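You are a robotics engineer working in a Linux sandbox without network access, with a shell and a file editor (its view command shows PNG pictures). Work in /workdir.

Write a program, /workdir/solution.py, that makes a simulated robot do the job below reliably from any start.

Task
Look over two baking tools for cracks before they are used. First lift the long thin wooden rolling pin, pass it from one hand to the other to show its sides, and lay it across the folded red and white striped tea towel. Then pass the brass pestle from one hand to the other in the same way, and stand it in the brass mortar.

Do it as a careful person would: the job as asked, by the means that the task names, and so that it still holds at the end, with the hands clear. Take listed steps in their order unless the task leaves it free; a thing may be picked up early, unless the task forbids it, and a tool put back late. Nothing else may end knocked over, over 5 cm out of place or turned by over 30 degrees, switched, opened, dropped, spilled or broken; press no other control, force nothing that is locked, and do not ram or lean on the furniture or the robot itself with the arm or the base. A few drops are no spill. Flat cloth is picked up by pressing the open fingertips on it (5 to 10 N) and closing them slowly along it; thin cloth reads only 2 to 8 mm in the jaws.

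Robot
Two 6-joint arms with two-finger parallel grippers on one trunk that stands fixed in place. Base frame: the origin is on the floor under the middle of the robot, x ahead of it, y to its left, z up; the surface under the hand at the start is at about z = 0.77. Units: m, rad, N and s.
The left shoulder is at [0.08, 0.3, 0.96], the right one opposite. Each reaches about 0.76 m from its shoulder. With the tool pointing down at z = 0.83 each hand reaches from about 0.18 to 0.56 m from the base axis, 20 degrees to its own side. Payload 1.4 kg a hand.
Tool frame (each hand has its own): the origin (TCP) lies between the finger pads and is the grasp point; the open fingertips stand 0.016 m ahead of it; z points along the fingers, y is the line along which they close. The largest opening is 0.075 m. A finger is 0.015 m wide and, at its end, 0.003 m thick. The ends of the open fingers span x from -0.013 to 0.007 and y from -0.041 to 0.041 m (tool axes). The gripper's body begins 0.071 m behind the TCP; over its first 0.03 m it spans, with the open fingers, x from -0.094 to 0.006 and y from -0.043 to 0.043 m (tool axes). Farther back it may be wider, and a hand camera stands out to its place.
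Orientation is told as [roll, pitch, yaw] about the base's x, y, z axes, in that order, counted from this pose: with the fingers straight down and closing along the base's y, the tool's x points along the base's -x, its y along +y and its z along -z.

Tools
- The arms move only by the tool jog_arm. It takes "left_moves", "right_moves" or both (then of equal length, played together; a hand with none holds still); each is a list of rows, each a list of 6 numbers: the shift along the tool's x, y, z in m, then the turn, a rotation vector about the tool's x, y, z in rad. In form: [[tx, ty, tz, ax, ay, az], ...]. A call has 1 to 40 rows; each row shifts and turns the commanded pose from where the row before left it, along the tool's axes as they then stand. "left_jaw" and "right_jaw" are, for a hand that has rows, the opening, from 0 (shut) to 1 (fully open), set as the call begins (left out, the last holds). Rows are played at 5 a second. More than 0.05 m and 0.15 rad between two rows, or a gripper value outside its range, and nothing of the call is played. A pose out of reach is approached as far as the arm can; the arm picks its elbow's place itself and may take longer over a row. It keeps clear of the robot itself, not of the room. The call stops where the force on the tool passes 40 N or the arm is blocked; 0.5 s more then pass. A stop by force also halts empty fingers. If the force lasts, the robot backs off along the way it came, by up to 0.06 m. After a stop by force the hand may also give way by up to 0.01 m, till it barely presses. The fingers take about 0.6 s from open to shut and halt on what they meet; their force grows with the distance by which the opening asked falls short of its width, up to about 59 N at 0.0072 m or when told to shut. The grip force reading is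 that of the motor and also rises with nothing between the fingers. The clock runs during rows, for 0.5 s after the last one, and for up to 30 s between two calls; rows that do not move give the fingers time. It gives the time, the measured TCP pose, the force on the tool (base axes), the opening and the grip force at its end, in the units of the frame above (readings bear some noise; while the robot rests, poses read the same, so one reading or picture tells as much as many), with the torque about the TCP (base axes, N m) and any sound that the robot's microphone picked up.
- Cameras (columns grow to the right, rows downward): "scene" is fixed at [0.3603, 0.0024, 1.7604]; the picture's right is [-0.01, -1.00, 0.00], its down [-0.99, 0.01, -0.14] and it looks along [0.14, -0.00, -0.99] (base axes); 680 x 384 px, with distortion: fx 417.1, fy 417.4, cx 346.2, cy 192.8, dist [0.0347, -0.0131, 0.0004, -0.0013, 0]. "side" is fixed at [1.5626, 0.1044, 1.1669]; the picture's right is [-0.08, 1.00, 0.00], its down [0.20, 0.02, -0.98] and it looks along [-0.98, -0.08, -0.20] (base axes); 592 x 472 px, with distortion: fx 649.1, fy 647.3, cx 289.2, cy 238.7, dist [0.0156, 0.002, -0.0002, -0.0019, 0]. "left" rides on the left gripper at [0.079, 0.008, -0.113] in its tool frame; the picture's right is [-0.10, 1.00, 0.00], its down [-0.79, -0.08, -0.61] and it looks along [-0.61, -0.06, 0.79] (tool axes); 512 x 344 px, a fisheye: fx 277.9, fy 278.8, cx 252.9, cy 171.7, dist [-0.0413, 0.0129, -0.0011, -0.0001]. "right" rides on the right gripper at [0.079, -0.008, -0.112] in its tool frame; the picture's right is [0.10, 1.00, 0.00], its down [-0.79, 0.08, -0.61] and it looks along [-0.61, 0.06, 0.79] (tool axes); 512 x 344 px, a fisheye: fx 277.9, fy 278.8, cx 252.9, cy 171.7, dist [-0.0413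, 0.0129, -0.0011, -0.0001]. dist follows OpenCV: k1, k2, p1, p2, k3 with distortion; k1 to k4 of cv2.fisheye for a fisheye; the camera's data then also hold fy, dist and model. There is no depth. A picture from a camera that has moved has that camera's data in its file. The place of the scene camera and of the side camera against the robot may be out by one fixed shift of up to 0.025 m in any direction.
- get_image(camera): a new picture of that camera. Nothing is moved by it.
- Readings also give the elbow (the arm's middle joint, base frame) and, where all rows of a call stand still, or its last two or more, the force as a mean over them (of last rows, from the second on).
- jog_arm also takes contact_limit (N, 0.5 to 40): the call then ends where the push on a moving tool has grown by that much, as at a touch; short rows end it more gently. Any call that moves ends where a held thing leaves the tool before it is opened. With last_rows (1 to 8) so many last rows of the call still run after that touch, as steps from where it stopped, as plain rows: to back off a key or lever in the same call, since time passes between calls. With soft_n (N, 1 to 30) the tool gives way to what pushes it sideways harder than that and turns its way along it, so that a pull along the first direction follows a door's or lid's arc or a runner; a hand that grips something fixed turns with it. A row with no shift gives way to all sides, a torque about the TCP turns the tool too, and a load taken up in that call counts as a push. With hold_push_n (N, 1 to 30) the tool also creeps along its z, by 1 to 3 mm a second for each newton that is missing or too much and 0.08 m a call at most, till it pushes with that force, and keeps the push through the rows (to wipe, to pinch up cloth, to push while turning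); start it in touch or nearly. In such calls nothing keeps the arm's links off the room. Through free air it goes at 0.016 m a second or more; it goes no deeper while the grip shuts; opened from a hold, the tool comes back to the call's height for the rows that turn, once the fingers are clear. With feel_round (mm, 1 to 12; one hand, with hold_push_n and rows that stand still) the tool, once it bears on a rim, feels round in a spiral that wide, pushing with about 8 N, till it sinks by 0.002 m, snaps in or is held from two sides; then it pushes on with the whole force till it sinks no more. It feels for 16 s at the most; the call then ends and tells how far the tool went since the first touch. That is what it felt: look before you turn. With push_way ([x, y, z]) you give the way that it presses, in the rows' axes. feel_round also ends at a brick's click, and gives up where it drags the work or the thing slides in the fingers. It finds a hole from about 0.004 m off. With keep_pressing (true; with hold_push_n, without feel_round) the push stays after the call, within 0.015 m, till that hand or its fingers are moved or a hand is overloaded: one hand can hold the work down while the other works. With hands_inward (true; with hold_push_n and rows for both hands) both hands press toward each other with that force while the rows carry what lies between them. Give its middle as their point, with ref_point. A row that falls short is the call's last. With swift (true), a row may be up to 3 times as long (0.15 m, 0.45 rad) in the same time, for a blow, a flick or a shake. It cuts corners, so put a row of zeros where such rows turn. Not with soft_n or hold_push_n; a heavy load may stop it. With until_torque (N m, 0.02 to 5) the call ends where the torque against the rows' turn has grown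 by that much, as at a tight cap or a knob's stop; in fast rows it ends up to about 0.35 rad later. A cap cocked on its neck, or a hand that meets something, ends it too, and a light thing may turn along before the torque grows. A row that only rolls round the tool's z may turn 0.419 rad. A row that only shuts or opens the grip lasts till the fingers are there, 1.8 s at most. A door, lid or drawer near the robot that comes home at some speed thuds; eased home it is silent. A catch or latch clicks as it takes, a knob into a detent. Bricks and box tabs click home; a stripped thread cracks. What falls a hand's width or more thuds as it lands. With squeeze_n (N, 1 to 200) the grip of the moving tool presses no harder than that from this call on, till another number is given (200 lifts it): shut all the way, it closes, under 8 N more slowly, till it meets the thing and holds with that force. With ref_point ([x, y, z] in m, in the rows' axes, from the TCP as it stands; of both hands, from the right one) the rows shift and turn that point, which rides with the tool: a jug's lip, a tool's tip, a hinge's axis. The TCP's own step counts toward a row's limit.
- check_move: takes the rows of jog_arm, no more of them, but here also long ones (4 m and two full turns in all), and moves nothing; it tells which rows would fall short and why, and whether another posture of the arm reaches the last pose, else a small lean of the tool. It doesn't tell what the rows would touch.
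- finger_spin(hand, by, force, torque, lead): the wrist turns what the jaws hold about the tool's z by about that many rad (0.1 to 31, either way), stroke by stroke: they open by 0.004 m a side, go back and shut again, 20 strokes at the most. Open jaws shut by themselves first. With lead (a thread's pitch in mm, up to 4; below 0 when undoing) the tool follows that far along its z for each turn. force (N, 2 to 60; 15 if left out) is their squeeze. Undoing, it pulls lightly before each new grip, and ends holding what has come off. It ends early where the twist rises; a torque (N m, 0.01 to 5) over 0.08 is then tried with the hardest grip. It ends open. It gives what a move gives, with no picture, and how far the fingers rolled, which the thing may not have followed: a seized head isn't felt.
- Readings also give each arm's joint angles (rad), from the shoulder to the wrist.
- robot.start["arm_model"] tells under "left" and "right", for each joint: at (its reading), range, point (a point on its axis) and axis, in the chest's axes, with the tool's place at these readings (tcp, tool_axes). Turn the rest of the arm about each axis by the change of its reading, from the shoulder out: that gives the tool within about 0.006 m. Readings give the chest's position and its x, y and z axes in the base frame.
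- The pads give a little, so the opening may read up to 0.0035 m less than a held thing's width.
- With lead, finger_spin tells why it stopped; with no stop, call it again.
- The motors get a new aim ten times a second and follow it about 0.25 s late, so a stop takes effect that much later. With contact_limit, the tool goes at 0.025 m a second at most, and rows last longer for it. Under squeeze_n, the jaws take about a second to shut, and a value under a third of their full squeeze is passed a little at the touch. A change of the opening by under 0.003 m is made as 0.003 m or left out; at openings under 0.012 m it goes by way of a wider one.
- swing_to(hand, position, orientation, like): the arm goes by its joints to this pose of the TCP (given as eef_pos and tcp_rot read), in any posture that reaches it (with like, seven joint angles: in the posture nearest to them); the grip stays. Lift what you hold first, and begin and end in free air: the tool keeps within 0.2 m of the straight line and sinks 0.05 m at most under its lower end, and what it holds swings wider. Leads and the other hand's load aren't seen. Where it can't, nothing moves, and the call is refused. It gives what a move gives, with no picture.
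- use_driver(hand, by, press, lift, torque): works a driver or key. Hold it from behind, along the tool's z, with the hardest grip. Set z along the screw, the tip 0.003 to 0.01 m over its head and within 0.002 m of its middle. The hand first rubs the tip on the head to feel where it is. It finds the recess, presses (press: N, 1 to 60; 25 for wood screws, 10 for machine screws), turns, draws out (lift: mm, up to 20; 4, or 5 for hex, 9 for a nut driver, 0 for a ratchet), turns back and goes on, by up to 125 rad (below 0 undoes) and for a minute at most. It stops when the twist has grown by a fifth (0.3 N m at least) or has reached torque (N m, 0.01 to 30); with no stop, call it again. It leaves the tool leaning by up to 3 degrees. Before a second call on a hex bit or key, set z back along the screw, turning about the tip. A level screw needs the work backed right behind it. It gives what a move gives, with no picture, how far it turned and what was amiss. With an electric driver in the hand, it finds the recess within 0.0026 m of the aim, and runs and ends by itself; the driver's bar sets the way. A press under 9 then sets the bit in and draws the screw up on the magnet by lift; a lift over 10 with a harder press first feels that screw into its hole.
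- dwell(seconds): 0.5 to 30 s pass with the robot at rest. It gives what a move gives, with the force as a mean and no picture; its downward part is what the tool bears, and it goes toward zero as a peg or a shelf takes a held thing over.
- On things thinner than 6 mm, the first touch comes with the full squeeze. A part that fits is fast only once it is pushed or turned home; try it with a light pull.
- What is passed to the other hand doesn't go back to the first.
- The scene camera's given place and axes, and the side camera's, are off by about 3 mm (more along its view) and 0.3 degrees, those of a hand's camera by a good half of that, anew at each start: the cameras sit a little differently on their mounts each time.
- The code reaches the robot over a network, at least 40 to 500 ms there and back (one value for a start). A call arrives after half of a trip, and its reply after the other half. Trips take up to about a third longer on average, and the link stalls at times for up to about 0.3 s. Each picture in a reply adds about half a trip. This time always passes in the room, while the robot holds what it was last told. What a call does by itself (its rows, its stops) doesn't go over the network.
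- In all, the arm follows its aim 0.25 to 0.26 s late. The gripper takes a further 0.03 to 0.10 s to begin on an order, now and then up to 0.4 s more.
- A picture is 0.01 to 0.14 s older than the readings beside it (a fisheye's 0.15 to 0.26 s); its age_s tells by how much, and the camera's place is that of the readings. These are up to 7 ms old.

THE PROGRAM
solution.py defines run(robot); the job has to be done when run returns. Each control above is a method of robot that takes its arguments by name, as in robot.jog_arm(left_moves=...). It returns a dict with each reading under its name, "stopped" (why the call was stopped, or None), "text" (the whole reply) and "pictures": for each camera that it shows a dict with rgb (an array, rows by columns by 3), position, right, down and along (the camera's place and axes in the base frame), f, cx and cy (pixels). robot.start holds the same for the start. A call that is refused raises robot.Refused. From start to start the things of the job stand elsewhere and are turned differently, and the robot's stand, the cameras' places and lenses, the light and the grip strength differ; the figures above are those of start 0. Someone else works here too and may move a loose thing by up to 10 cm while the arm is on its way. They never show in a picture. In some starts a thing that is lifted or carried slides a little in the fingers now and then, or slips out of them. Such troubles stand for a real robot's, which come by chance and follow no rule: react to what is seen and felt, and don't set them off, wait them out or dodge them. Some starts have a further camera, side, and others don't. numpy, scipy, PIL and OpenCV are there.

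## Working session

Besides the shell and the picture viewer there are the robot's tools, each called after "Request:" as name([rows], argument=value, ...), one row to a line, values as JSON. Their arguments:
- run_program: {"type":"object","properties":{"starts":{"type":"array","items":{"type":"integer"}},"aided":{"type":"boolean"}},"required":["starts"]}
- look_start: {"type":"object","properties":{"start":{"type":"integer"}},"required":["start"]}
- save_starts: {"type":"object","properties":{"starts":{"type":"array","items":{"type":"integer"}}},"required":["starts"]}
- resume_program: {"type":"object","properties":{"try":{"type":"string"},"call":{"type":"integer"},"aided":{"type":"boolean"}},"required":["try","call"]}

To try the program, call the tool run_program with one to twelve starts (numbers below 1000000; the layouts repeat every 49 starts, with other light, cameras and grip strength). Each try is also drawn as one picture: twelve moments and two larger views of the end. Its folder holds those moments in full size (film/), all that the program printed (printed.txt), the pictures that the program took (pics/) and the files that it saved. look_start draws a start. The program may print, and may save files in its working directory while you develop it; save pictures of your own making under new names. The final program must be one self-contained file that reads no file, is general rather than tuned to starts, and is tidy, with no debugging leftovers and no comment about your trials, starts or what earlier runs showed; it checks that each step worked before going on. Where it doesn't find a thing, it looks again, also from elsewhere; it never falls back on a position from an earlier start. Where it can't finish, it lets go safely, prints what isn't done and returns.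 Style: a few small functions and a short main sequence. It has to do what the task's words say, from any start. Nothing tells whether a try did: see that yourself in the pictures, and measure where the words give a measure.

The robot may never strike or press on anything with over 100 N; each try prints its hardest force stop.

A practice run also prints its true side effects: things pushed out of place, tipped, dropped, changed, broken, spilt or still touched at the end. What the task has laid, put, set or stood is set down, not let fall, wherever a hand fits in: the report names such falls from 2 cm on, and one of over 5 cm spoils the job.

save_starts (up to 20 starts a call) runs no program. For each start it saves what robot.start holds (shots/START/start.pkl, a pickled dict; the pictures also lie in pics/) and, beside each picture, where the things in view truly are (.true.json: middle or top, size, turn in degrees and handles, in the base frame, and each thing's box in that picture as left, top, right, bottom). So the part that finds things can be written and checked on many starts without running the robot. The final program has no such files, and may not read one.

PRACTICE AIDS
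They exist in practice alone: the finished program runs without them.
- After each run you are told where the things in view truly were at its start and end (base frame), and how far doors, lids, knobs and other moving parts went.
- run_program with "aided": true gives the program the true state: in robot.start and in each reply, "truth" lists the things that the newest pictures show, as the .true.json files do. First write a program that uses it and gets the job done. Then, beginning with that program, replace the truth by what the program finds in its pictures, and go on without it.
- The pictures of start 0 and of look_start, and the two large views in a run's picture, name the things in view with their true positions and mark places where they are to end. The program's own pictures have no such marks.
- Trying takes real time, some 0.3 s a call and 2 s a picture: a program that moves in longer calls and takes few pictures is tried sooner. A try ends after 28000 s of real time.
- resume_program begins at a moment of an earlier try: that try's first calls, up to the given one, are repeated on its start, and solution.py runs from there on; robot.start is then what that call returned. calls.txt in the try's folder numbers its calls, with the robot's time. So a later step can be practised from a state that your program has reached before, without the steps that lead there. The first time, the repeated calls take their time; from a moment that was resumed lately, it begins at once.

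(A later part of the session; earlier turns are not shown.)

View /workdir/view/out.png

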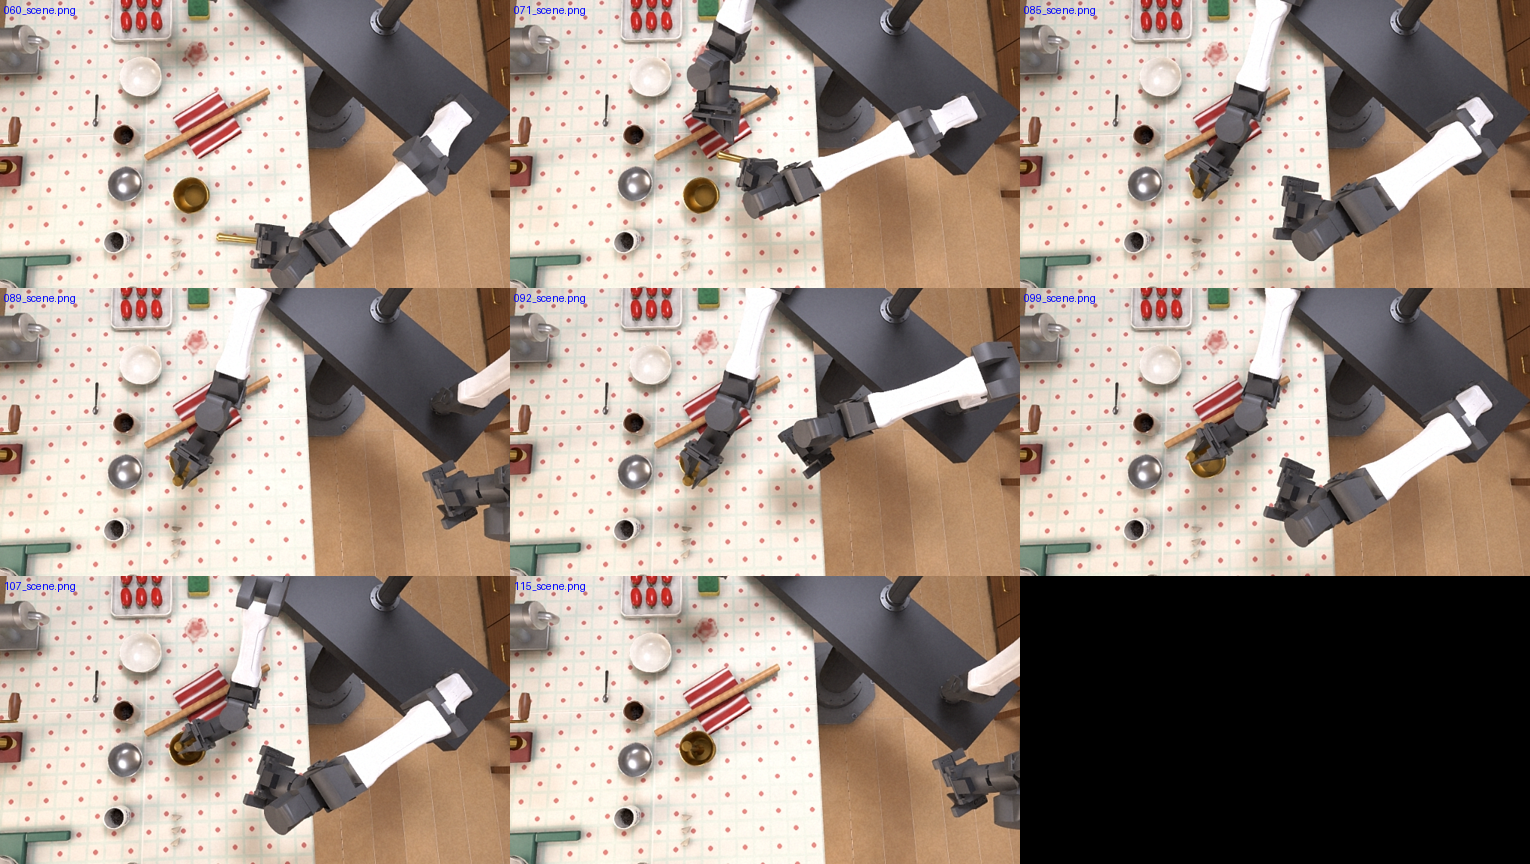

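Request:
run_program(starts=[50028,50029,50030,50031,50032,50033,50034,50035,50036,50037,50038,50039])

```text
start 50028: the program ran to its end; ended at 188 s after 81 calls; force stops 0; side effects: none; picture: runs/037_start50028/film.png
truly, at the start (base frame, m): thin rolling pin middle [0.558, -0.081, 0.781], turned -36.0 degrees; folded tea towel middle [0.507, -0.317, 0.778], turned 143.0 degrees; brass pestle middle [0.665, 0.028, 0.784], turned 45.0 degrees; brass mortar middle [0.741, -0.076, 0.808], turned 45.0 degrees; side stand middle [3.98, 1.533, 0.36], turned -45.0 degrees; paste bowl middle [0.53, -0.53, 0.795], turned 45.0 degrees; bean pot middle [0.686, -0.431, 0.8], turned 45.0 degrees; sponge middle [0.233, -0.587, 0.786]; red pepper middle [0.368, -0.642, 0.789], turned 50.0 degrees; red pepper middle [0.402, -0.676, 0.789], turned 47.0 degrees; small steel bowl middle [0.785, -0.332, 0.79], turned 45.0 degrees; red pepper middle [0.314, -0.696, 0.789], turned 44.0 degrees; enamel tray middle [0.375, -0.703, 0.78], turned 45.0 degrees; tea spoon middle [0.7, -0.573, 0.772], turned 45.0 degrees; red pepper middle [0.435, -0.711, 0.789], turned 47.0 degrees; red pepper middle [0.349, -0.728, 0.789], turned 44.0 degrees
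truly, at the end (base frame, m): thin rolling pin middle [0.507, -0.321, 0.797], turned 68.0 degrees; folded tea towel middle [0.507, -0.318, 0.778], turned 143.0 degrees; brass pestle middle [0.742, -0.078, 0.865], turned -13.0 degrees; brass mortar middle [0.741, -0.076, 0.808], turned 45.0 degrees; side stand middle [3.98, 1.533, 0.36], turned -45.0 degrees; sponge middle [0.233, -0.587, 0.786]; red pepper middle [0.368, -0.642, 0.789], turned 50.0 degrees; paste bowl middle [0.53, -0.53, 0.795], turned 45.0 degrees; red pepper middle [0.402, -0.676, 0.789], turned 47.0 degrees; red pepper middle [0.314, -0.696, 0.789], turned 44.0 degrees; enamel tray middle [0.375, -0.703, 0.78], turned 45.0 degrees; red pepper middle [0.349, -0.728, 0.789], turned 44.0 degrees; red pepper middle [0.435, -0.711, 0.789], turned 47.0 degrees; red pepper middle [0.383, -0.762, 0.789], turned 39.0 degrees; bean pot middle [0.686, -0.431, 0.8], turned 45.0 degrees

start 50029: the program ran to its end; ended at 223 s after 80 calls; force stops 0; side effects: none; picture: runs/037_start50029/film.png
truly, at the start (base frame, m): thin rolling pin middle [0.467, 0.111, 0.781], turned 54.0 degrees; folded tea towel middle [0.456, -0.158, 0.778], turned -127.0 degrees; brass pestle middle [0.7, 0.134, 0.784], turned 45.0 degrees; brass mortar middle [0.677, -0.008, 0.808], turned -122.0 degrees; side stand middle [4.015, 1.639, 0.36], turned -45.0 degrees; paste bowl middle [0.566, -0.424, 0.795], turned 45.0 degrees; sponge middle [0.269, -0.481, 0.786]; red pepper middle [0.403, -0.536, 0.789], turned 50.0 degrees; red pepper middle [0.437, -0.57, 0.789], turned 47.0 degrees; red pepper middle [0.349, -0.59, 0.789], turned 44.0 degrees; enamel tray middle [0.41, -0.597, 0.78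], turned 45.0 degrees; red pepper middle [0.47, -0.604, 0.789], turned 47.0 degrees; red pepper middle [0.385, -0.622, 0.789], turned 44.0 degrees; bean pot middle [0.721, -0.325, 0.8], turned 45.0 degrees; red pepper middle [0.419, -0.656, 0.789], turned 39.0 degrees; tea spoon middle [0.735, -0.467, 0.772], turned 45.0 degrees
truly, at the end (base frame, m): thin rolling pin middle [0.459, -0.159, 0.797], turned 143.0 degrees; folded tea towel middle [0.456, -0.158, 0.778], turned -127.0 degrees; brass pestle middle [0.681, -0.008, 0.865], turned -22.0 degrees; brass mortar middle [0.677, -0.008, 0.808], turned -122.0 degrees; side stand middle [4.015, 1.639, 0.36], turned -45.0 degrees; sponge middle [0.269, -0.481, 0.786]; red pepper middle [0.403, -0.536, 0.789], turned 50.0 degrees; red pepper middle [0.349, -0.59, 0.789], turned 44.0 degrees; red pepper middle [0.437, -0.57, 0.789], turned 47.0 degrees; enamel tray middle [0.41, -0.597, 0.78], turned 45.0 degrees; red pepper middle [0.385, -0.622, 0.789], turned 44.0 degrees; paste bowl middle [0.566, -0.424, 0.795], turned 45.0 degrees; red pepper middle [0.47, -0.604, 0.789], turned 47.0 degrees; red pepper middle [0.419, -0.656, 0.789], turned 39.0 degrees

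start 50030: the program ran to its end; ended at 191 s after 81 calls; force stops 0; side effects: none; picture: runs/037_start50030/film.png
truly, at the start (base frame, m): thin rolling pin middle [0.5, 0.03, 0.781], turned -132.0 degrees; folded tea towel middle [0.486, -0.233, 0.778], turned -36.0 degrees; brass pestle middle [0.7, 0.063, 0.784], turned 45.0 degrees; brass mortar middle [0.746, -0.152, 0.808], turned -153.0 degrees; side stand middle [4.015, 1.568, 0.36], turned -45.0 degrees; paste bowl middle [0.566, -0.495, 0.795], turned 45.0 degrees; sponge middle [0.269, -0.552, 0.786]; red pepper middle [0.403, -0.607, 0.789], turned 50.0 degrees; bean pot middle [0.721, -0.396, 0.8], turned 45.0 degrees; red pepper middle [0.437, -0.64, 0.789], turned 47.0 degrees; red pepper middle [0.349, -0.66, 0.789], turned 44.0 degrees; enamel tray middle [0.41, -0.668, 0.78], turned 45.0 degrees; red pepper middle [0.47, -0.675, 0.789], turned 47.0 degrees; red pepper middle [0.385, -0.693, 0.789], turned 44.0 degrees; tea spoon middle [0.735, -0.538, 0.772], turned 45.0 degrees; small steel bowl middle [0.82, -0.297, 0.79], turned 45.0 degrees
truly, at the end (base frame, m): thin rolling pin middle [0.486, -0.232, 0.797], turned 130.0 degrees; folded tea towel middle [0.487, -0.233, 0.778], turned -36.0 degrees; brass pestle middle [0.745, -0.151, 0.865], turned -55.0 degrees; brass mortar middle [0.746, -0.152, 0.808], turned -153.0 degrees; side stand middle [4.015, 1.568, 0.36], turned -45.0 degrees; sponge middle [0.269, -0.552, 0.786]; red pepper middle [0.403, -0.607, 0.789], turned 50.0 degrees; red pepper middle [0.349, -0.66, 0.789], turned 44.0 degrees; red pepper middle [0.437, -0.64, 0.789], turned 47.0 degrees; paste bowl middle [0.566, -0.495,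 0.795], turned 45.0 degrees; enamel tray middle [0.41, -0.668, 0.78], turned 45.0 degrees; red pepper middle [0.385, -0.693, 0.789], turned 44.0 degrees; red pepper middle [0.47, -0.675, 0.789], turned 47.0 degrees; red pepper middle [0.419, -0.727, 0.789], turned 39.0 degrees

start 50031: the program ran to its end; ended at 226 s after 82 calls; force stops 0; side effects: none; picture: runs/037_start50031/film.png
truly, at the start (base frame, m): thin rolling pin middle [0.465, 0.03, 0.781], turned 45.0 degrees; folded tea towel middle [0.549, -0.226, 0.778], turned 108.0 degrees; brass pestle middle [0.63, 0.063, 0.784], turned 45.0 degrees; brass mortar middle [0.705, -0.041, 0.808], turned 45.0 degrees; side stand middle [3.944, 1.568, 0.36], turned -45.0 degrees; paste bowl middle [0.495, -0.495, 0.795], turned 45.0 degrees; bean pot middle [0.651, -0.396, 0.8], turned 45.0 degrees; red pepper middle [0.332, -0.607, 0.789], turned 50.0 degrees; sponge middle [0.198, -0.552, 0.786]; red pepper middle [0.367, -0.64, 0.789], turned 47.0 degrees; small steel bowl middle [0.75, -0.297, 0.79], turned 45.0 degrees; tea spoon middle [0.665, -0.538, 0.772], turned 45.0 degrees; red pepper middle [0.4, -0.675, 0.789], turned 47.0 degrees; enamel tray middle [0.339, -0.668, 0.78], turned 45.0 degrees; red pepper middle [0.279, -0.66, 0.789], turned 44.0 degrees; red pepper middle [0.314, -0.693, 0.789], turned 44.0 degrees
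truly, at the end (base frame, m): thin rolling pin middle [0.551, -0.221, 0.797], turned -171.0 degrees; folded tea towel middle [0.55, -0.226, 0.778], turned 108.0 degrees; brass pestle middle [0.709, -0.045, 0.865], turned -22.0 degrees; brass mortar middle [0.705, -0.041, 0.808], turned 45.0 degrees; side stand middle [3.944, 1.568, 0.36], turned -45.0 degrees; sponge middle [0.198, -0.552, 0.786]; red pepper middle [0.332, -0.607, 0.789], turned 50.0 degrees; paste bowl middle [0.495, -0.495, 0.795], turned 45.0 degrees; red pepper middle [0.367, -0.64, 0.789], turned 47.0 degrees; red pepper middle [0.279, -0.66, 0.789], turned 44.0 degrees; enamel tray middle [0.339, -0.668, 0.78], turned 45.0 degrees; red pepper middle [0.4, -0.675, 0.789], turned 47.0 degrees; red pepper middle [0.314, -0.693, 0.789], turned 44.0 degrees; red pepper middle [0.348, -0.727, 0.789], turned 39.0 degrees; bean pot middle [0.651, -0.396, 0.8], turned 45.0 degrees; tea spoon middle [0.665, -0.538, 0.772], turned 45.0 degrees

start 50032: the program ran to its end; ended at 224 s after 88 calls; force stops 0; side effects: none; picture: runs/037_start50032/film.png
truly, at the start (base frame, m): thin rolling pin middle [0.536, 0.03, 0.781], turned 45.0 degrees; folded tea towel middle [0.543, -0.157, 0.778], turned -130.0 degrees; brass pestle middle [0.701, 0.063, 0.784], turned 45.0 degrees; brass mortar middle [0.732, -0.117, 0.808], turned 63.0 degrees; side stand middle [4.015, 1.568, 0.36], turned -45.0 degrees; paste bowl middle [0.566, -0.495, 0.795], turned 45.0 degrees; sponge middle [0.269, -0.552, 0.786]; red pepper middle [0.403, -0.607, 0.789], turned 50.0 degrees; bean pot middle [0.721, -0.396, 0.8], turned 45.0 degrees; red pepper middle [0.437, -0.64, 0.789],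 turned 47.0 degrees; red pepper middle [0.349, -0.66, 0.789], turned 44.0 degrees; enamel tray middle [0.41, -0.668, 0.78], turned 45.0 degrees; red pepper middle [0.47, -0.675, 0.789], turned 47.0 degrees; red pepper middle [0.385, -0.693, 0.789], turned 44.0 degrees; tea spoon middle [0.735, -0.538, 0.772], turned 45.0 degrees; small steel bowl middle [0.82, -0.297, 0.79], turned 45.0 degrees
truly, at the end (base frame, m): thin rolling pin middle [0.545, -0.142, 0.797], turned 129.0 degrees; folded tea towel middle [0.543, -0.157, 0.778], turned -130.0 degrees; brass pestle middle [0.733, -0.12, 0.865], turned -55.0 degrees; brass mortar middle [0.732, -0.117, 0.808], turned 63.0 degrees; side stand middle [4.015, 1.568, 0.36], turned -45.0 degrees; sponge middle [0.269, -0.552, 0.786]; red pepper middle [0.403, -0.607, 0.789], turned 50.0 degrees; red pepper middle [0.349, -0.66, 0.789], turned 44.0 degrees; red pepper middle [0.437, -0.64, 0.789], turned 47.0 degrees; paste bowl middle [0.566, -0.495, 0.795], turned 45.0 degrees; enamel tray middle [0.41, -0.668, 0.78], turned 45.0 degrees; red pepper middle [0.385, -0.693, 0.789], turned 44.0 degrees; red pepper middle [0.47, -0.675, 0.789], turned 47.0 degrees; red pepper middle [0.419, -0.727, 0.789], turned 39.0 degrees

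start 50033: the program ran to its end; ended at 215 s after 85 calls; force stops 0; side effects: none; picture: runs/037_start50033/film.png
truly, at the start (base frame, m): thin rolling pin middle [0.48, 0.039, 0.781], turned -133.0 degrees; folded tea towel middle [0.66, -0.07, 0.778], turned -173.0 degrees; brass pestle middle [0.432, 0.135, 0.784], turned 135.0 degrees; brass mortar middle [0.536, 0.21, 0.808], turned 135.0 degrees; tea glass middle [0.382, 0.382, 0.813], turned 135.0 degrees; garlic clove middle [0.521, 0.324, 0.777], turned -105.0 degrees; tea glass middle [0.304, 0.431, 0.813], turned 135.0 degrees; garlic clove middle [0.546, 0.3, 0.777], turned -125.0 degrees; garlic clove middle [0.571, 0.276, 0.777], turned -145.0 degrees; juice jug middle [0.53, 0.461, 0.815], turned -165.0 degrees; pomegranate half middle [0.438, 0.566, 0.792], turned 135.0 degrees; tea saucer middle [0.219, 0.516, 0.778], turned 169.0 degrees; ground coffee pot middle [0.693, 0.382, 0.795], turned -45.0 degrees; pomegranate half middle [0.368, 0.615, 0.792], turned 135.0 degrees; pomegranate half middle [0.509, 0.622, 0.792], turned 135.0 degrees; pomegranate half middle [0.435, 0.668, 0.792], turned 135.0 degrees
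truly, at the end (base frame, m): thin rolling pin middle [0.652, -0.067, 0.797], turned -165.0 degrees; folded tea towel middle [0.66, -0.07, 0.778], turned -173.0 degrees; brass pestle middle [0.533, 0.208, 0.865], turned 59.0 degrees; brass mortar middle [0.536, 0.21, 0.808], turned 135.0 degrees; tea glass middle [0.304, 0.431, 0.813], turned 135.0 degrees; tea glass middle [0.382, 0.382, 0.813], turned 135.0 degrees; tea saucer middle [0.219, 0.516, 0.778], turned 169.0 degrees; pomegranate half middle [0.438, 0.566, 0.792], turned 135.0 degrees; pomegranate half middle [0.368, 0.615, 0.792], turned 135.0 degrees; juice jug middle [0.53, 0.461, 0.815], turned -165.0 degrees; garlic clove middle [0.521, 0.324, 0.777], turned -105.0 degrees; coffee cup middle [0.118, 0.591, 0.796], turned -165.0 degrees; garlic clove middle [0.546, 0.3, 0.777], turned -125.0 degrees; walnut middle [0.247, 0.686, 0.785], turned -150.0 degrees; pomegranate half middle [0.435, 0.668, 0.792], turned 135.0 degrees; garlic clove middle [0.571, 0.276, 0.777], turned -145.0 degrees

start 50034: the program ran to its end; ended at 244 s after 93 calls; force stops 0; side effects: none; picture: runs/037_start50034/film.png
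truly, at the start (base frame, m): thin rolling pin middle [0.501, -0.006, 0.781], turned 45.0 degrees; folded tea towel middle [0.508, -0.219, 0.778], turned 105.0 degrees; brass pestle middle [0.665, 0.028, 0.784], turned 45.0 degrees; brass mortar middle [0.714, -0.165, 0.808], turned 134.0 degrees; side stand middle [3.98, 1.533, 0.36], turned -45.0 degrees; paste bowl middle [0.53, -0.53, 0.795], turned 45.0 degrees; bean pot middle [0.686, -0.431, 0.8], turned 45.0 degrees; sponge middle [0.233, -0.587, 0.786]; red pepper middle [0.368, -0.642, 0.789], turned 50.0 degrees; red pepper middle [0.402, -0.676, 0.789], turned 47.0 degrees; small steel bowl middle [0.785, -0.332, 0.79], turned 45.0 degrees; enamel tray middle [0.375, -0.703, 0.78], turned 45.0 degrees; red pepper middle [0.435, -0.711, 0.789], turned 47.0 degrees; tea spoon middle [0.7, -0.573, 0.772], turned 45.0 degrees
truly, at the end (base frame, m): thin rolling pin middle [0.509, -0.218, 0.797], turned 104.0 degrees; folded tea towel middle [0.508, -0.219, 0.778], turned 105.0 degrees; brass pestle middle [0.713, -0.166, 0.865], turned -12.0 degrees; brass mortar middle [0.714, -0.165, 0.808], turned 134.0 degrees; side stand middle [3.98, 1.533, 0.36], turned -45.0 degrees; sponge middle [0.233, -0.587, 0.786]; red pepper middle [0.368, -0.642, 0.789], turned 50.0 degrees; paste bowl middle [0.53, -0.53, 0.795], turned 45.0 degrees; red pepper middle [0.402, -0.676, 0.789], turned 47.0 degrees; red pepper middle [0.314, -0.696, 0.789], turned 44.0 degrees; enamel tray middle [0.375, -0.703, 0.78], turned 45.0 degrees; red pepper middle [0.349, -0.728, 0.789], turned 44.0 degrees; red pepper middle [0.435, -0.711, 0.789], turned 47.0 degrees; red pepper middle [0.383, -0.762, 0.789], turned 39.0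 degrees; bean pot middle [0.686, -0.431, 0.8], turned 45.0 degrees
truly, parts that move: coffee mill crank turns from 0 (shut) to 360 (open) degrees: -0 at the start, -0 to -0 on the way, -0 at the end
Trouble: the rolling pin slipped out of the left hand

start 50035: the program ran to its end; ended at 201 s after 82 calls; force stops 0; side effects: none; picture: runs/037_start50035/film.png
truly, at the start (base frame, m): thin rolling pin middle [0.538, -0.052, 0.781], turned 122.0 degrees; folded tea towel middle [0.467, -0.264, 0.778], turned -114.0 degrees; brass pestle middle [0.7, 0.063, 0.784], turned 45.0 degrees; brass mortar middle [0.776, -0.041, 0.808], turned 45.0 degrees; side stand middle [4.015, 1.568, 0.36], turned -45.0 degrees; paste bowl middle [0.566, -0.495, 0.795], turned 45.0 degrees; sponge middle [0.269, -0.552, 0.786]; red pepper middle [0.403, -0.607, 0.789], turned 50.0 degrees; bean pot middle [0.721, -0.396, 0.8], turned 45.0 degrees; red pepper middle [0.437, -0.64, 0.789], turned 47.0 degrees; red pepper middle [0.349, -0.66, 0.789], turned 44.0 degrees; enamel tray middle [0.41, -0.668, 0.78], turned 45.0 degrees; red pepper middle [0.47, -0.675, 0.789], turned 47.0 degrees; red pepper middle [0.385, -0.693, 0.789], turned 44.0 degrees; tea spoon middle [0.735, -0.538, 0.772], turned 45.0 degrees; small steel bowl middle [0.82, -0.297, 0.79], turned 45.0 degrees
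truly, at the end (base frame, m): thin rolling pin middle [0.468, -0.267, 0.797], turned -25.0 degrees; folded tea towel middle [0.467, -0.265, 0.778], turned -114.0 degrees; brass pestle middle [0.763, -0.046, 0.865], turned -48.0 degrees; brass mortar middle [0.776, -0.041, 0.808], turned 45.0 degrees; side stand middle [4.015, 1.568, 0.36], turned -45.0 degrees; sponge middle [0.269, -0.552, 0.786]; red pepper middle [0.403, -0.607, 0.789], turned 50.0 degrees; red pepper middle [0.349, -0.66, 0.789], turned 44.0 degrees; red pepper middle [0.437, -0.64, 0.789], turned 47.0 degrees; paste bowl middle [0.566, -0.495, 0.795], turned 45.0 degrees; enamel tray middle [0.41, -0.668, 0.78], turned 45.0 degrees; red pepper middle [0.385, -0.693, 0.789], turned 44.0 degrees; red pepper middle [0.47, -0.675, 0.789], turned 47.0 degrees; red pepper middle [0.419, -0.727, 0.789], turned 39.0 degrees

start 50036: the program ran to its end; ended at 193 s after 83 calls; force stops 0; side effects: none; picture: runs/037_start50036/film.png
truly, at the start (base frame, m): thin rolling pin middle [0.399, 0.144, 0.781], turned 0.0 degrees; folded tea towel middle [0.543, -0.176, 0.778], turned 23.0 degrees; brass pestle middle [0.45, 0.24, 0.784], turned 90.0 degrees; brass mortar middle [0.577, 0.22, 0.808], turned 90.0 degrees; tea glass middle [0.59, 0.45, 0.813], turned 90.0 degrees; garlic clove middle [0.648, 0.311, 0.777], turned -150.0 degrees; garlic clove middle [0.648, 0.276, 0.777], turned -170.0 degrees; garlic clove middle [0.649, 0.242, 0.777], turned 170.0 degrees; sponge middle [0.58, -0.5, 0.786]; tea glass middle [0.57, 0.54, 0.813], turned 90.0 degrees; red pepper middle [0.714, -0.444, 0.789], turned 95.0 degrees; paste bowl middle [0.75, -0.25, 0.795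], turned 90.0 degrees; juice jug middle [0.751, 0.401, 0.815], turned 150.0 degrees; red pepper middle [0.714, -0.52, 0.789], turned 89.0 degrees; red pepper middle [0.762, -0.444, 0.789], turned 92.0 degrees; tea saucer middle [0.57, 0.66, 0.778], turned 124.0 degrees
truly, at the end (base frame, m): thin rolling pin middle [0.539, -0.181, 0.797], turned -163.0 degrees; folded tea towel middle [0.543, -0.176, 0.778], turned 23.0 degrees; brass pestle middle [0.578, 0.216, 0.865], turned -30.0 degrees; brass mortar middle [0.577, 0.22, 0.808], turned 90.0 degrees; side stand middle [1.73, 3.648, 0.36], turned 0.0 degrees; tea glass middle [0.59, 0.45, 0.813], turned 90.0 degrees; tea glass middle [0.57, 0.54, 0.813], turned 90.0 degrees; sponge middle [0.58, -0.5, 0.786]; garlic clove middle [0.648, 0.311, 0.777], turned -150.0 degrees; garlic clove middle [0.648, 0.276, 0.777], turned -170.0 degrees; tea saucer middle [0.57, 0.66, 0.778], turned 124.0 degrees; garlic clove middle [0.649, 0.242, 0.777], turned 170.0 degrees

start 50037: the program ran to its end; ended at 193 s after 81 calls; force stops 0; side effects: none; picture: runs/037_start50037/film.png
truly, at the start (base frame, m): thin rolling pin middle [0.409, 0.042, 0.781], turned 50.0 degrees; folded tea towel middle [0.501, -0.246, 0.778], turned 53.0 degrees; brass pestle middle [0.594, 0.028, 0.784], turned 45.0 degrees; brass mortar middle [0.67, -0.076, 0.808], turned 45.0 degrees; side stand middle [3.909, 1.533, 0.36], turned -45.0 degrees; paste bowl middle [0.46, -0.53, 0.795], turned 45.0 degrees; bean pot middle [0.615, -0.431, 0.8], turned 45.0 degrees; small steel bowl middle [0.714, -0.332, 0.79], turned 45.0 degrees; red pepper middle [0.297, -0.642, 0.789], turned 50.0 degrees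; tea spoon middle [0.629, -0.573, 0.772], turned 45.0 degrees; sponge middle [0.163, -0.587, 0.786]; red pepper middle [0.331, -0.676, 0.789], turned 47.0 degrees; garlic clove middle [0.736, -0.111, 0.777], turned 125.0 degrees; red pepper middle [0.364, -0.711, 0.789], turned 47.0 degrees; enamel tray middle [0.304, -0.703, 0.78], turned 45.0 degrees; garlic clove middle [0.76, -0.086, 0.777], turned 145.0 degrees
truly, at the end (base frame, m): thin rolling pin middle [0.494, -0.238, 0.797], turned -89.0 degrees; folded tea towel middle [0.501, -0.246, 0.778], turned 53.0 degrees; brass pestle middle [0.667, -0.076, 0.865], turned -13.0 degrees; brass mortar middle [0.67, -0.076, 0.808], turned 45.0 degrees; side stand middle [3.909, 1.533, 0.36], turned -45.0 degrees; paste bowl middle [0.46, -0.53, 0.795], turned 45.0 degrees; sponge middle [0.163, -0.587, 0.786]; red pepper middle [0.297, -0.642, 0.789], turned 50.0 degrees; red pepper middle [0.331, -0.676, 0.789], turned 47.0 degrees; red pepper middle [0.243, -0.696, 0.789], turned 44.0 degrees; bean pot middle [0.615, -0.431, 0.8], turned 45.0 degrees; enamel tray middle [0.304, -0.703, 0.78], turned 45.0 degrees; red pepper middle [0.364, -0.711, 0.789], turned 47.0 degrees; red pepper middle [0.278, -0.728, 0.789], turned 44.0 degrees; red pepper middle [0.313, -0.762, 0.789], turned 39.0 degrees; tea spoon middle [0.629, -0.573, 0.772], turned 45.0 degrees

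start 50038: the program ran to its end; ended at 217 s after 84 calls; force stops 0; side effects: none; picture: runs/037_start50038/film.png
truly, at the start (base frame, m): thin rolling pin middle [0.492, 0.017, 0.781], turned 43.0 degrees; folded tea towel middle [0.549, -0.19, 0.778], turned -49.0 degrees; brass pestle middle [0.665, 0.028, 0.784], turned 45.0 degrees; brass mortar middle [0.741, -0.076, 0.808], turned 45.0 degrees; side stand middle [3.98, 1.533, 0.36], turned -45.0 degrees; paste bowl middle [0.53, -0.53, 0.795], turned 45.0 degrees; bean pot middle [0.686, -0.431, 0.8], turned 45.0 degrees; sponge middle [0.233, -0.587, 0.786]; red pepper middle [0.368, -0.642, 0.789], turned 50.0 degrees; red pepper middle [0.402, -0.676, 0.789], turned 47.0 degrees; small steel bowl middle [0.785, -0.332, 0.79], turned 45.0 degrees; red pepper middle [0.314, -0.696, 0.789], turned 44.0 degrees; enamel tray middle [0.375, -0.703, 0.78], turned 45.0 degrees; tea spoon middle [0.7, -0.573, 0.772], turned 45.0 degrees; red pepper middle [0.435, -0.711, 0.789], turned 47.0 degrees; red pepper middle [0.349, -0.728, 0.789], turned 44.0 degrees
truly, at the end (base frame, m): thin rolling pin middle [0.547, -0.171, 0.797], turned -52.0 degrees; folded tea towel middle [0.55, -0.19, 0.778], turned -49.0 degrees; brass pestle middle [0.746, -0.082, 0.865], turned -52.0 degrees; brass mortar middle [0.741, -0.076, 0.808], turned 45.0 degrees; side stand middle [3.98, 1.533, 0.36], turned -45.0 degrees; sponge middle [0.233, -0.587, 0.786]; red pepper middle [0.368, -0.642, 0.789], turned 50.0 degrees; paste bowl middle [0.53, -0.53, 0.795], turned 45.0 degrees; red pepper middle [0.402, -0.676, 0.789], turned 47.0 degrees; red pepper middle [0.314, -0.696, 0.789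], turned 44.0 degrees; enamel tray middle [0.375, -0.703, 0.78], turned 45.0 degrees; red pepper middle [0.349, -0.728, 0.789], turned 44.0 degrees; red pepper middle [0.435, -0.711, 0.789], turned 47.0 degrees; red pepper middle [0.383, -0.762, 0.789], turned 39.0 degrees; bean pot middle [0.686, -0.431, 0.8], turned 45.0 degrees

start 50039: the program ran to its end; ended at 203 s after 81 calls; force stops 0; side effects: none; picture: runs/037_start50039/film.png
truly, at the start (base frame, m): thin rolling pin middle [0.515, 0.04, 0.781], turned 44.0 degrees; folded tea towel middle [0.464, -0.266, 0.778], turned -169.0 degrees; brass pestle middle [0.665, 0.028, 0.784], turned 45.0 degrees; brass mortar middle [0.653, -0.128, 0.808], turned -15.0 degrees; side stand middle [3.98, 1.533, 0.36], turned -45.0 degrees; paste bowl middle [0.53, -0.53, 0.795], turned 45.0 degrees; bean pot middle [0.686, -0.431, 0.8], turned 45.0 degrees; sponge middle [0.233, -0.587, 0.786]; red pepper middle [0.368, -0.642, 0.789], turned 50.0 degrees; red pepper middle [0.402, -0.676, 0.789], turned 47.0 degrees; small steel bowl middle [0.785, -0.332, 0.79], turned 45.0 degrees; red pepper middle [0.314, -0.696, 0.789], turned 44.0 degrees; enamel tray middle [0.375, -0.703, 0.78], turned 45.0 degrees; red pepper middle [0.435, -0.711, 0.789], turned 47.0 degrees; tea spoon middle [0.7, -0.573, 0.772], turned 45.0 degrees; red pepper middle [0.349, -0.728, 0.789], turned 44.0 degrees
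truly, at the end (base frame, m): thin rolling pin middle [0.457, -0.263, 0.797], turned -87.0 degrees; folded tea towel middle [0.464, -0.266, 0.778], turned -169.0 degrees; brass pestle middle [0.652, -0.127, 0.865], turned -14.0 degrees; brass mortar middle [0.653, -0.128, 0.808], turned -15.0 degrees; side stand middle [3.98, 1.533, 0.36], turned -45.0 degrees; sponge middle [0.233, -0.587, 0.786]; red pepper middle [0.368, -0.642, 0.789], turned 50.0 degrees; paste bowl middle [0.53, -0.53, 0.795], turned 45.0 degrees; red pepper middle [0.402, -0.676, 0.789], turned 47.0 degrees; red pepper middle [0.314, -0.696, 0.789], turned 44.0 degrees; enamel tray middle [0.375, -0.703, 0.78], turned 45.0 degrees; red pepper middle [0.349, -0.728, 0.789], turned 44.0 degrees; red pepper middle [0.435, -0.711, 0.789], turned 47.0 degrees; red pepper middle [0.383, -0.762, 0.789], turned 39.0 degrees; bean pot middle [0.686, -0.431, 0.8], turned 45.0 degrees
```

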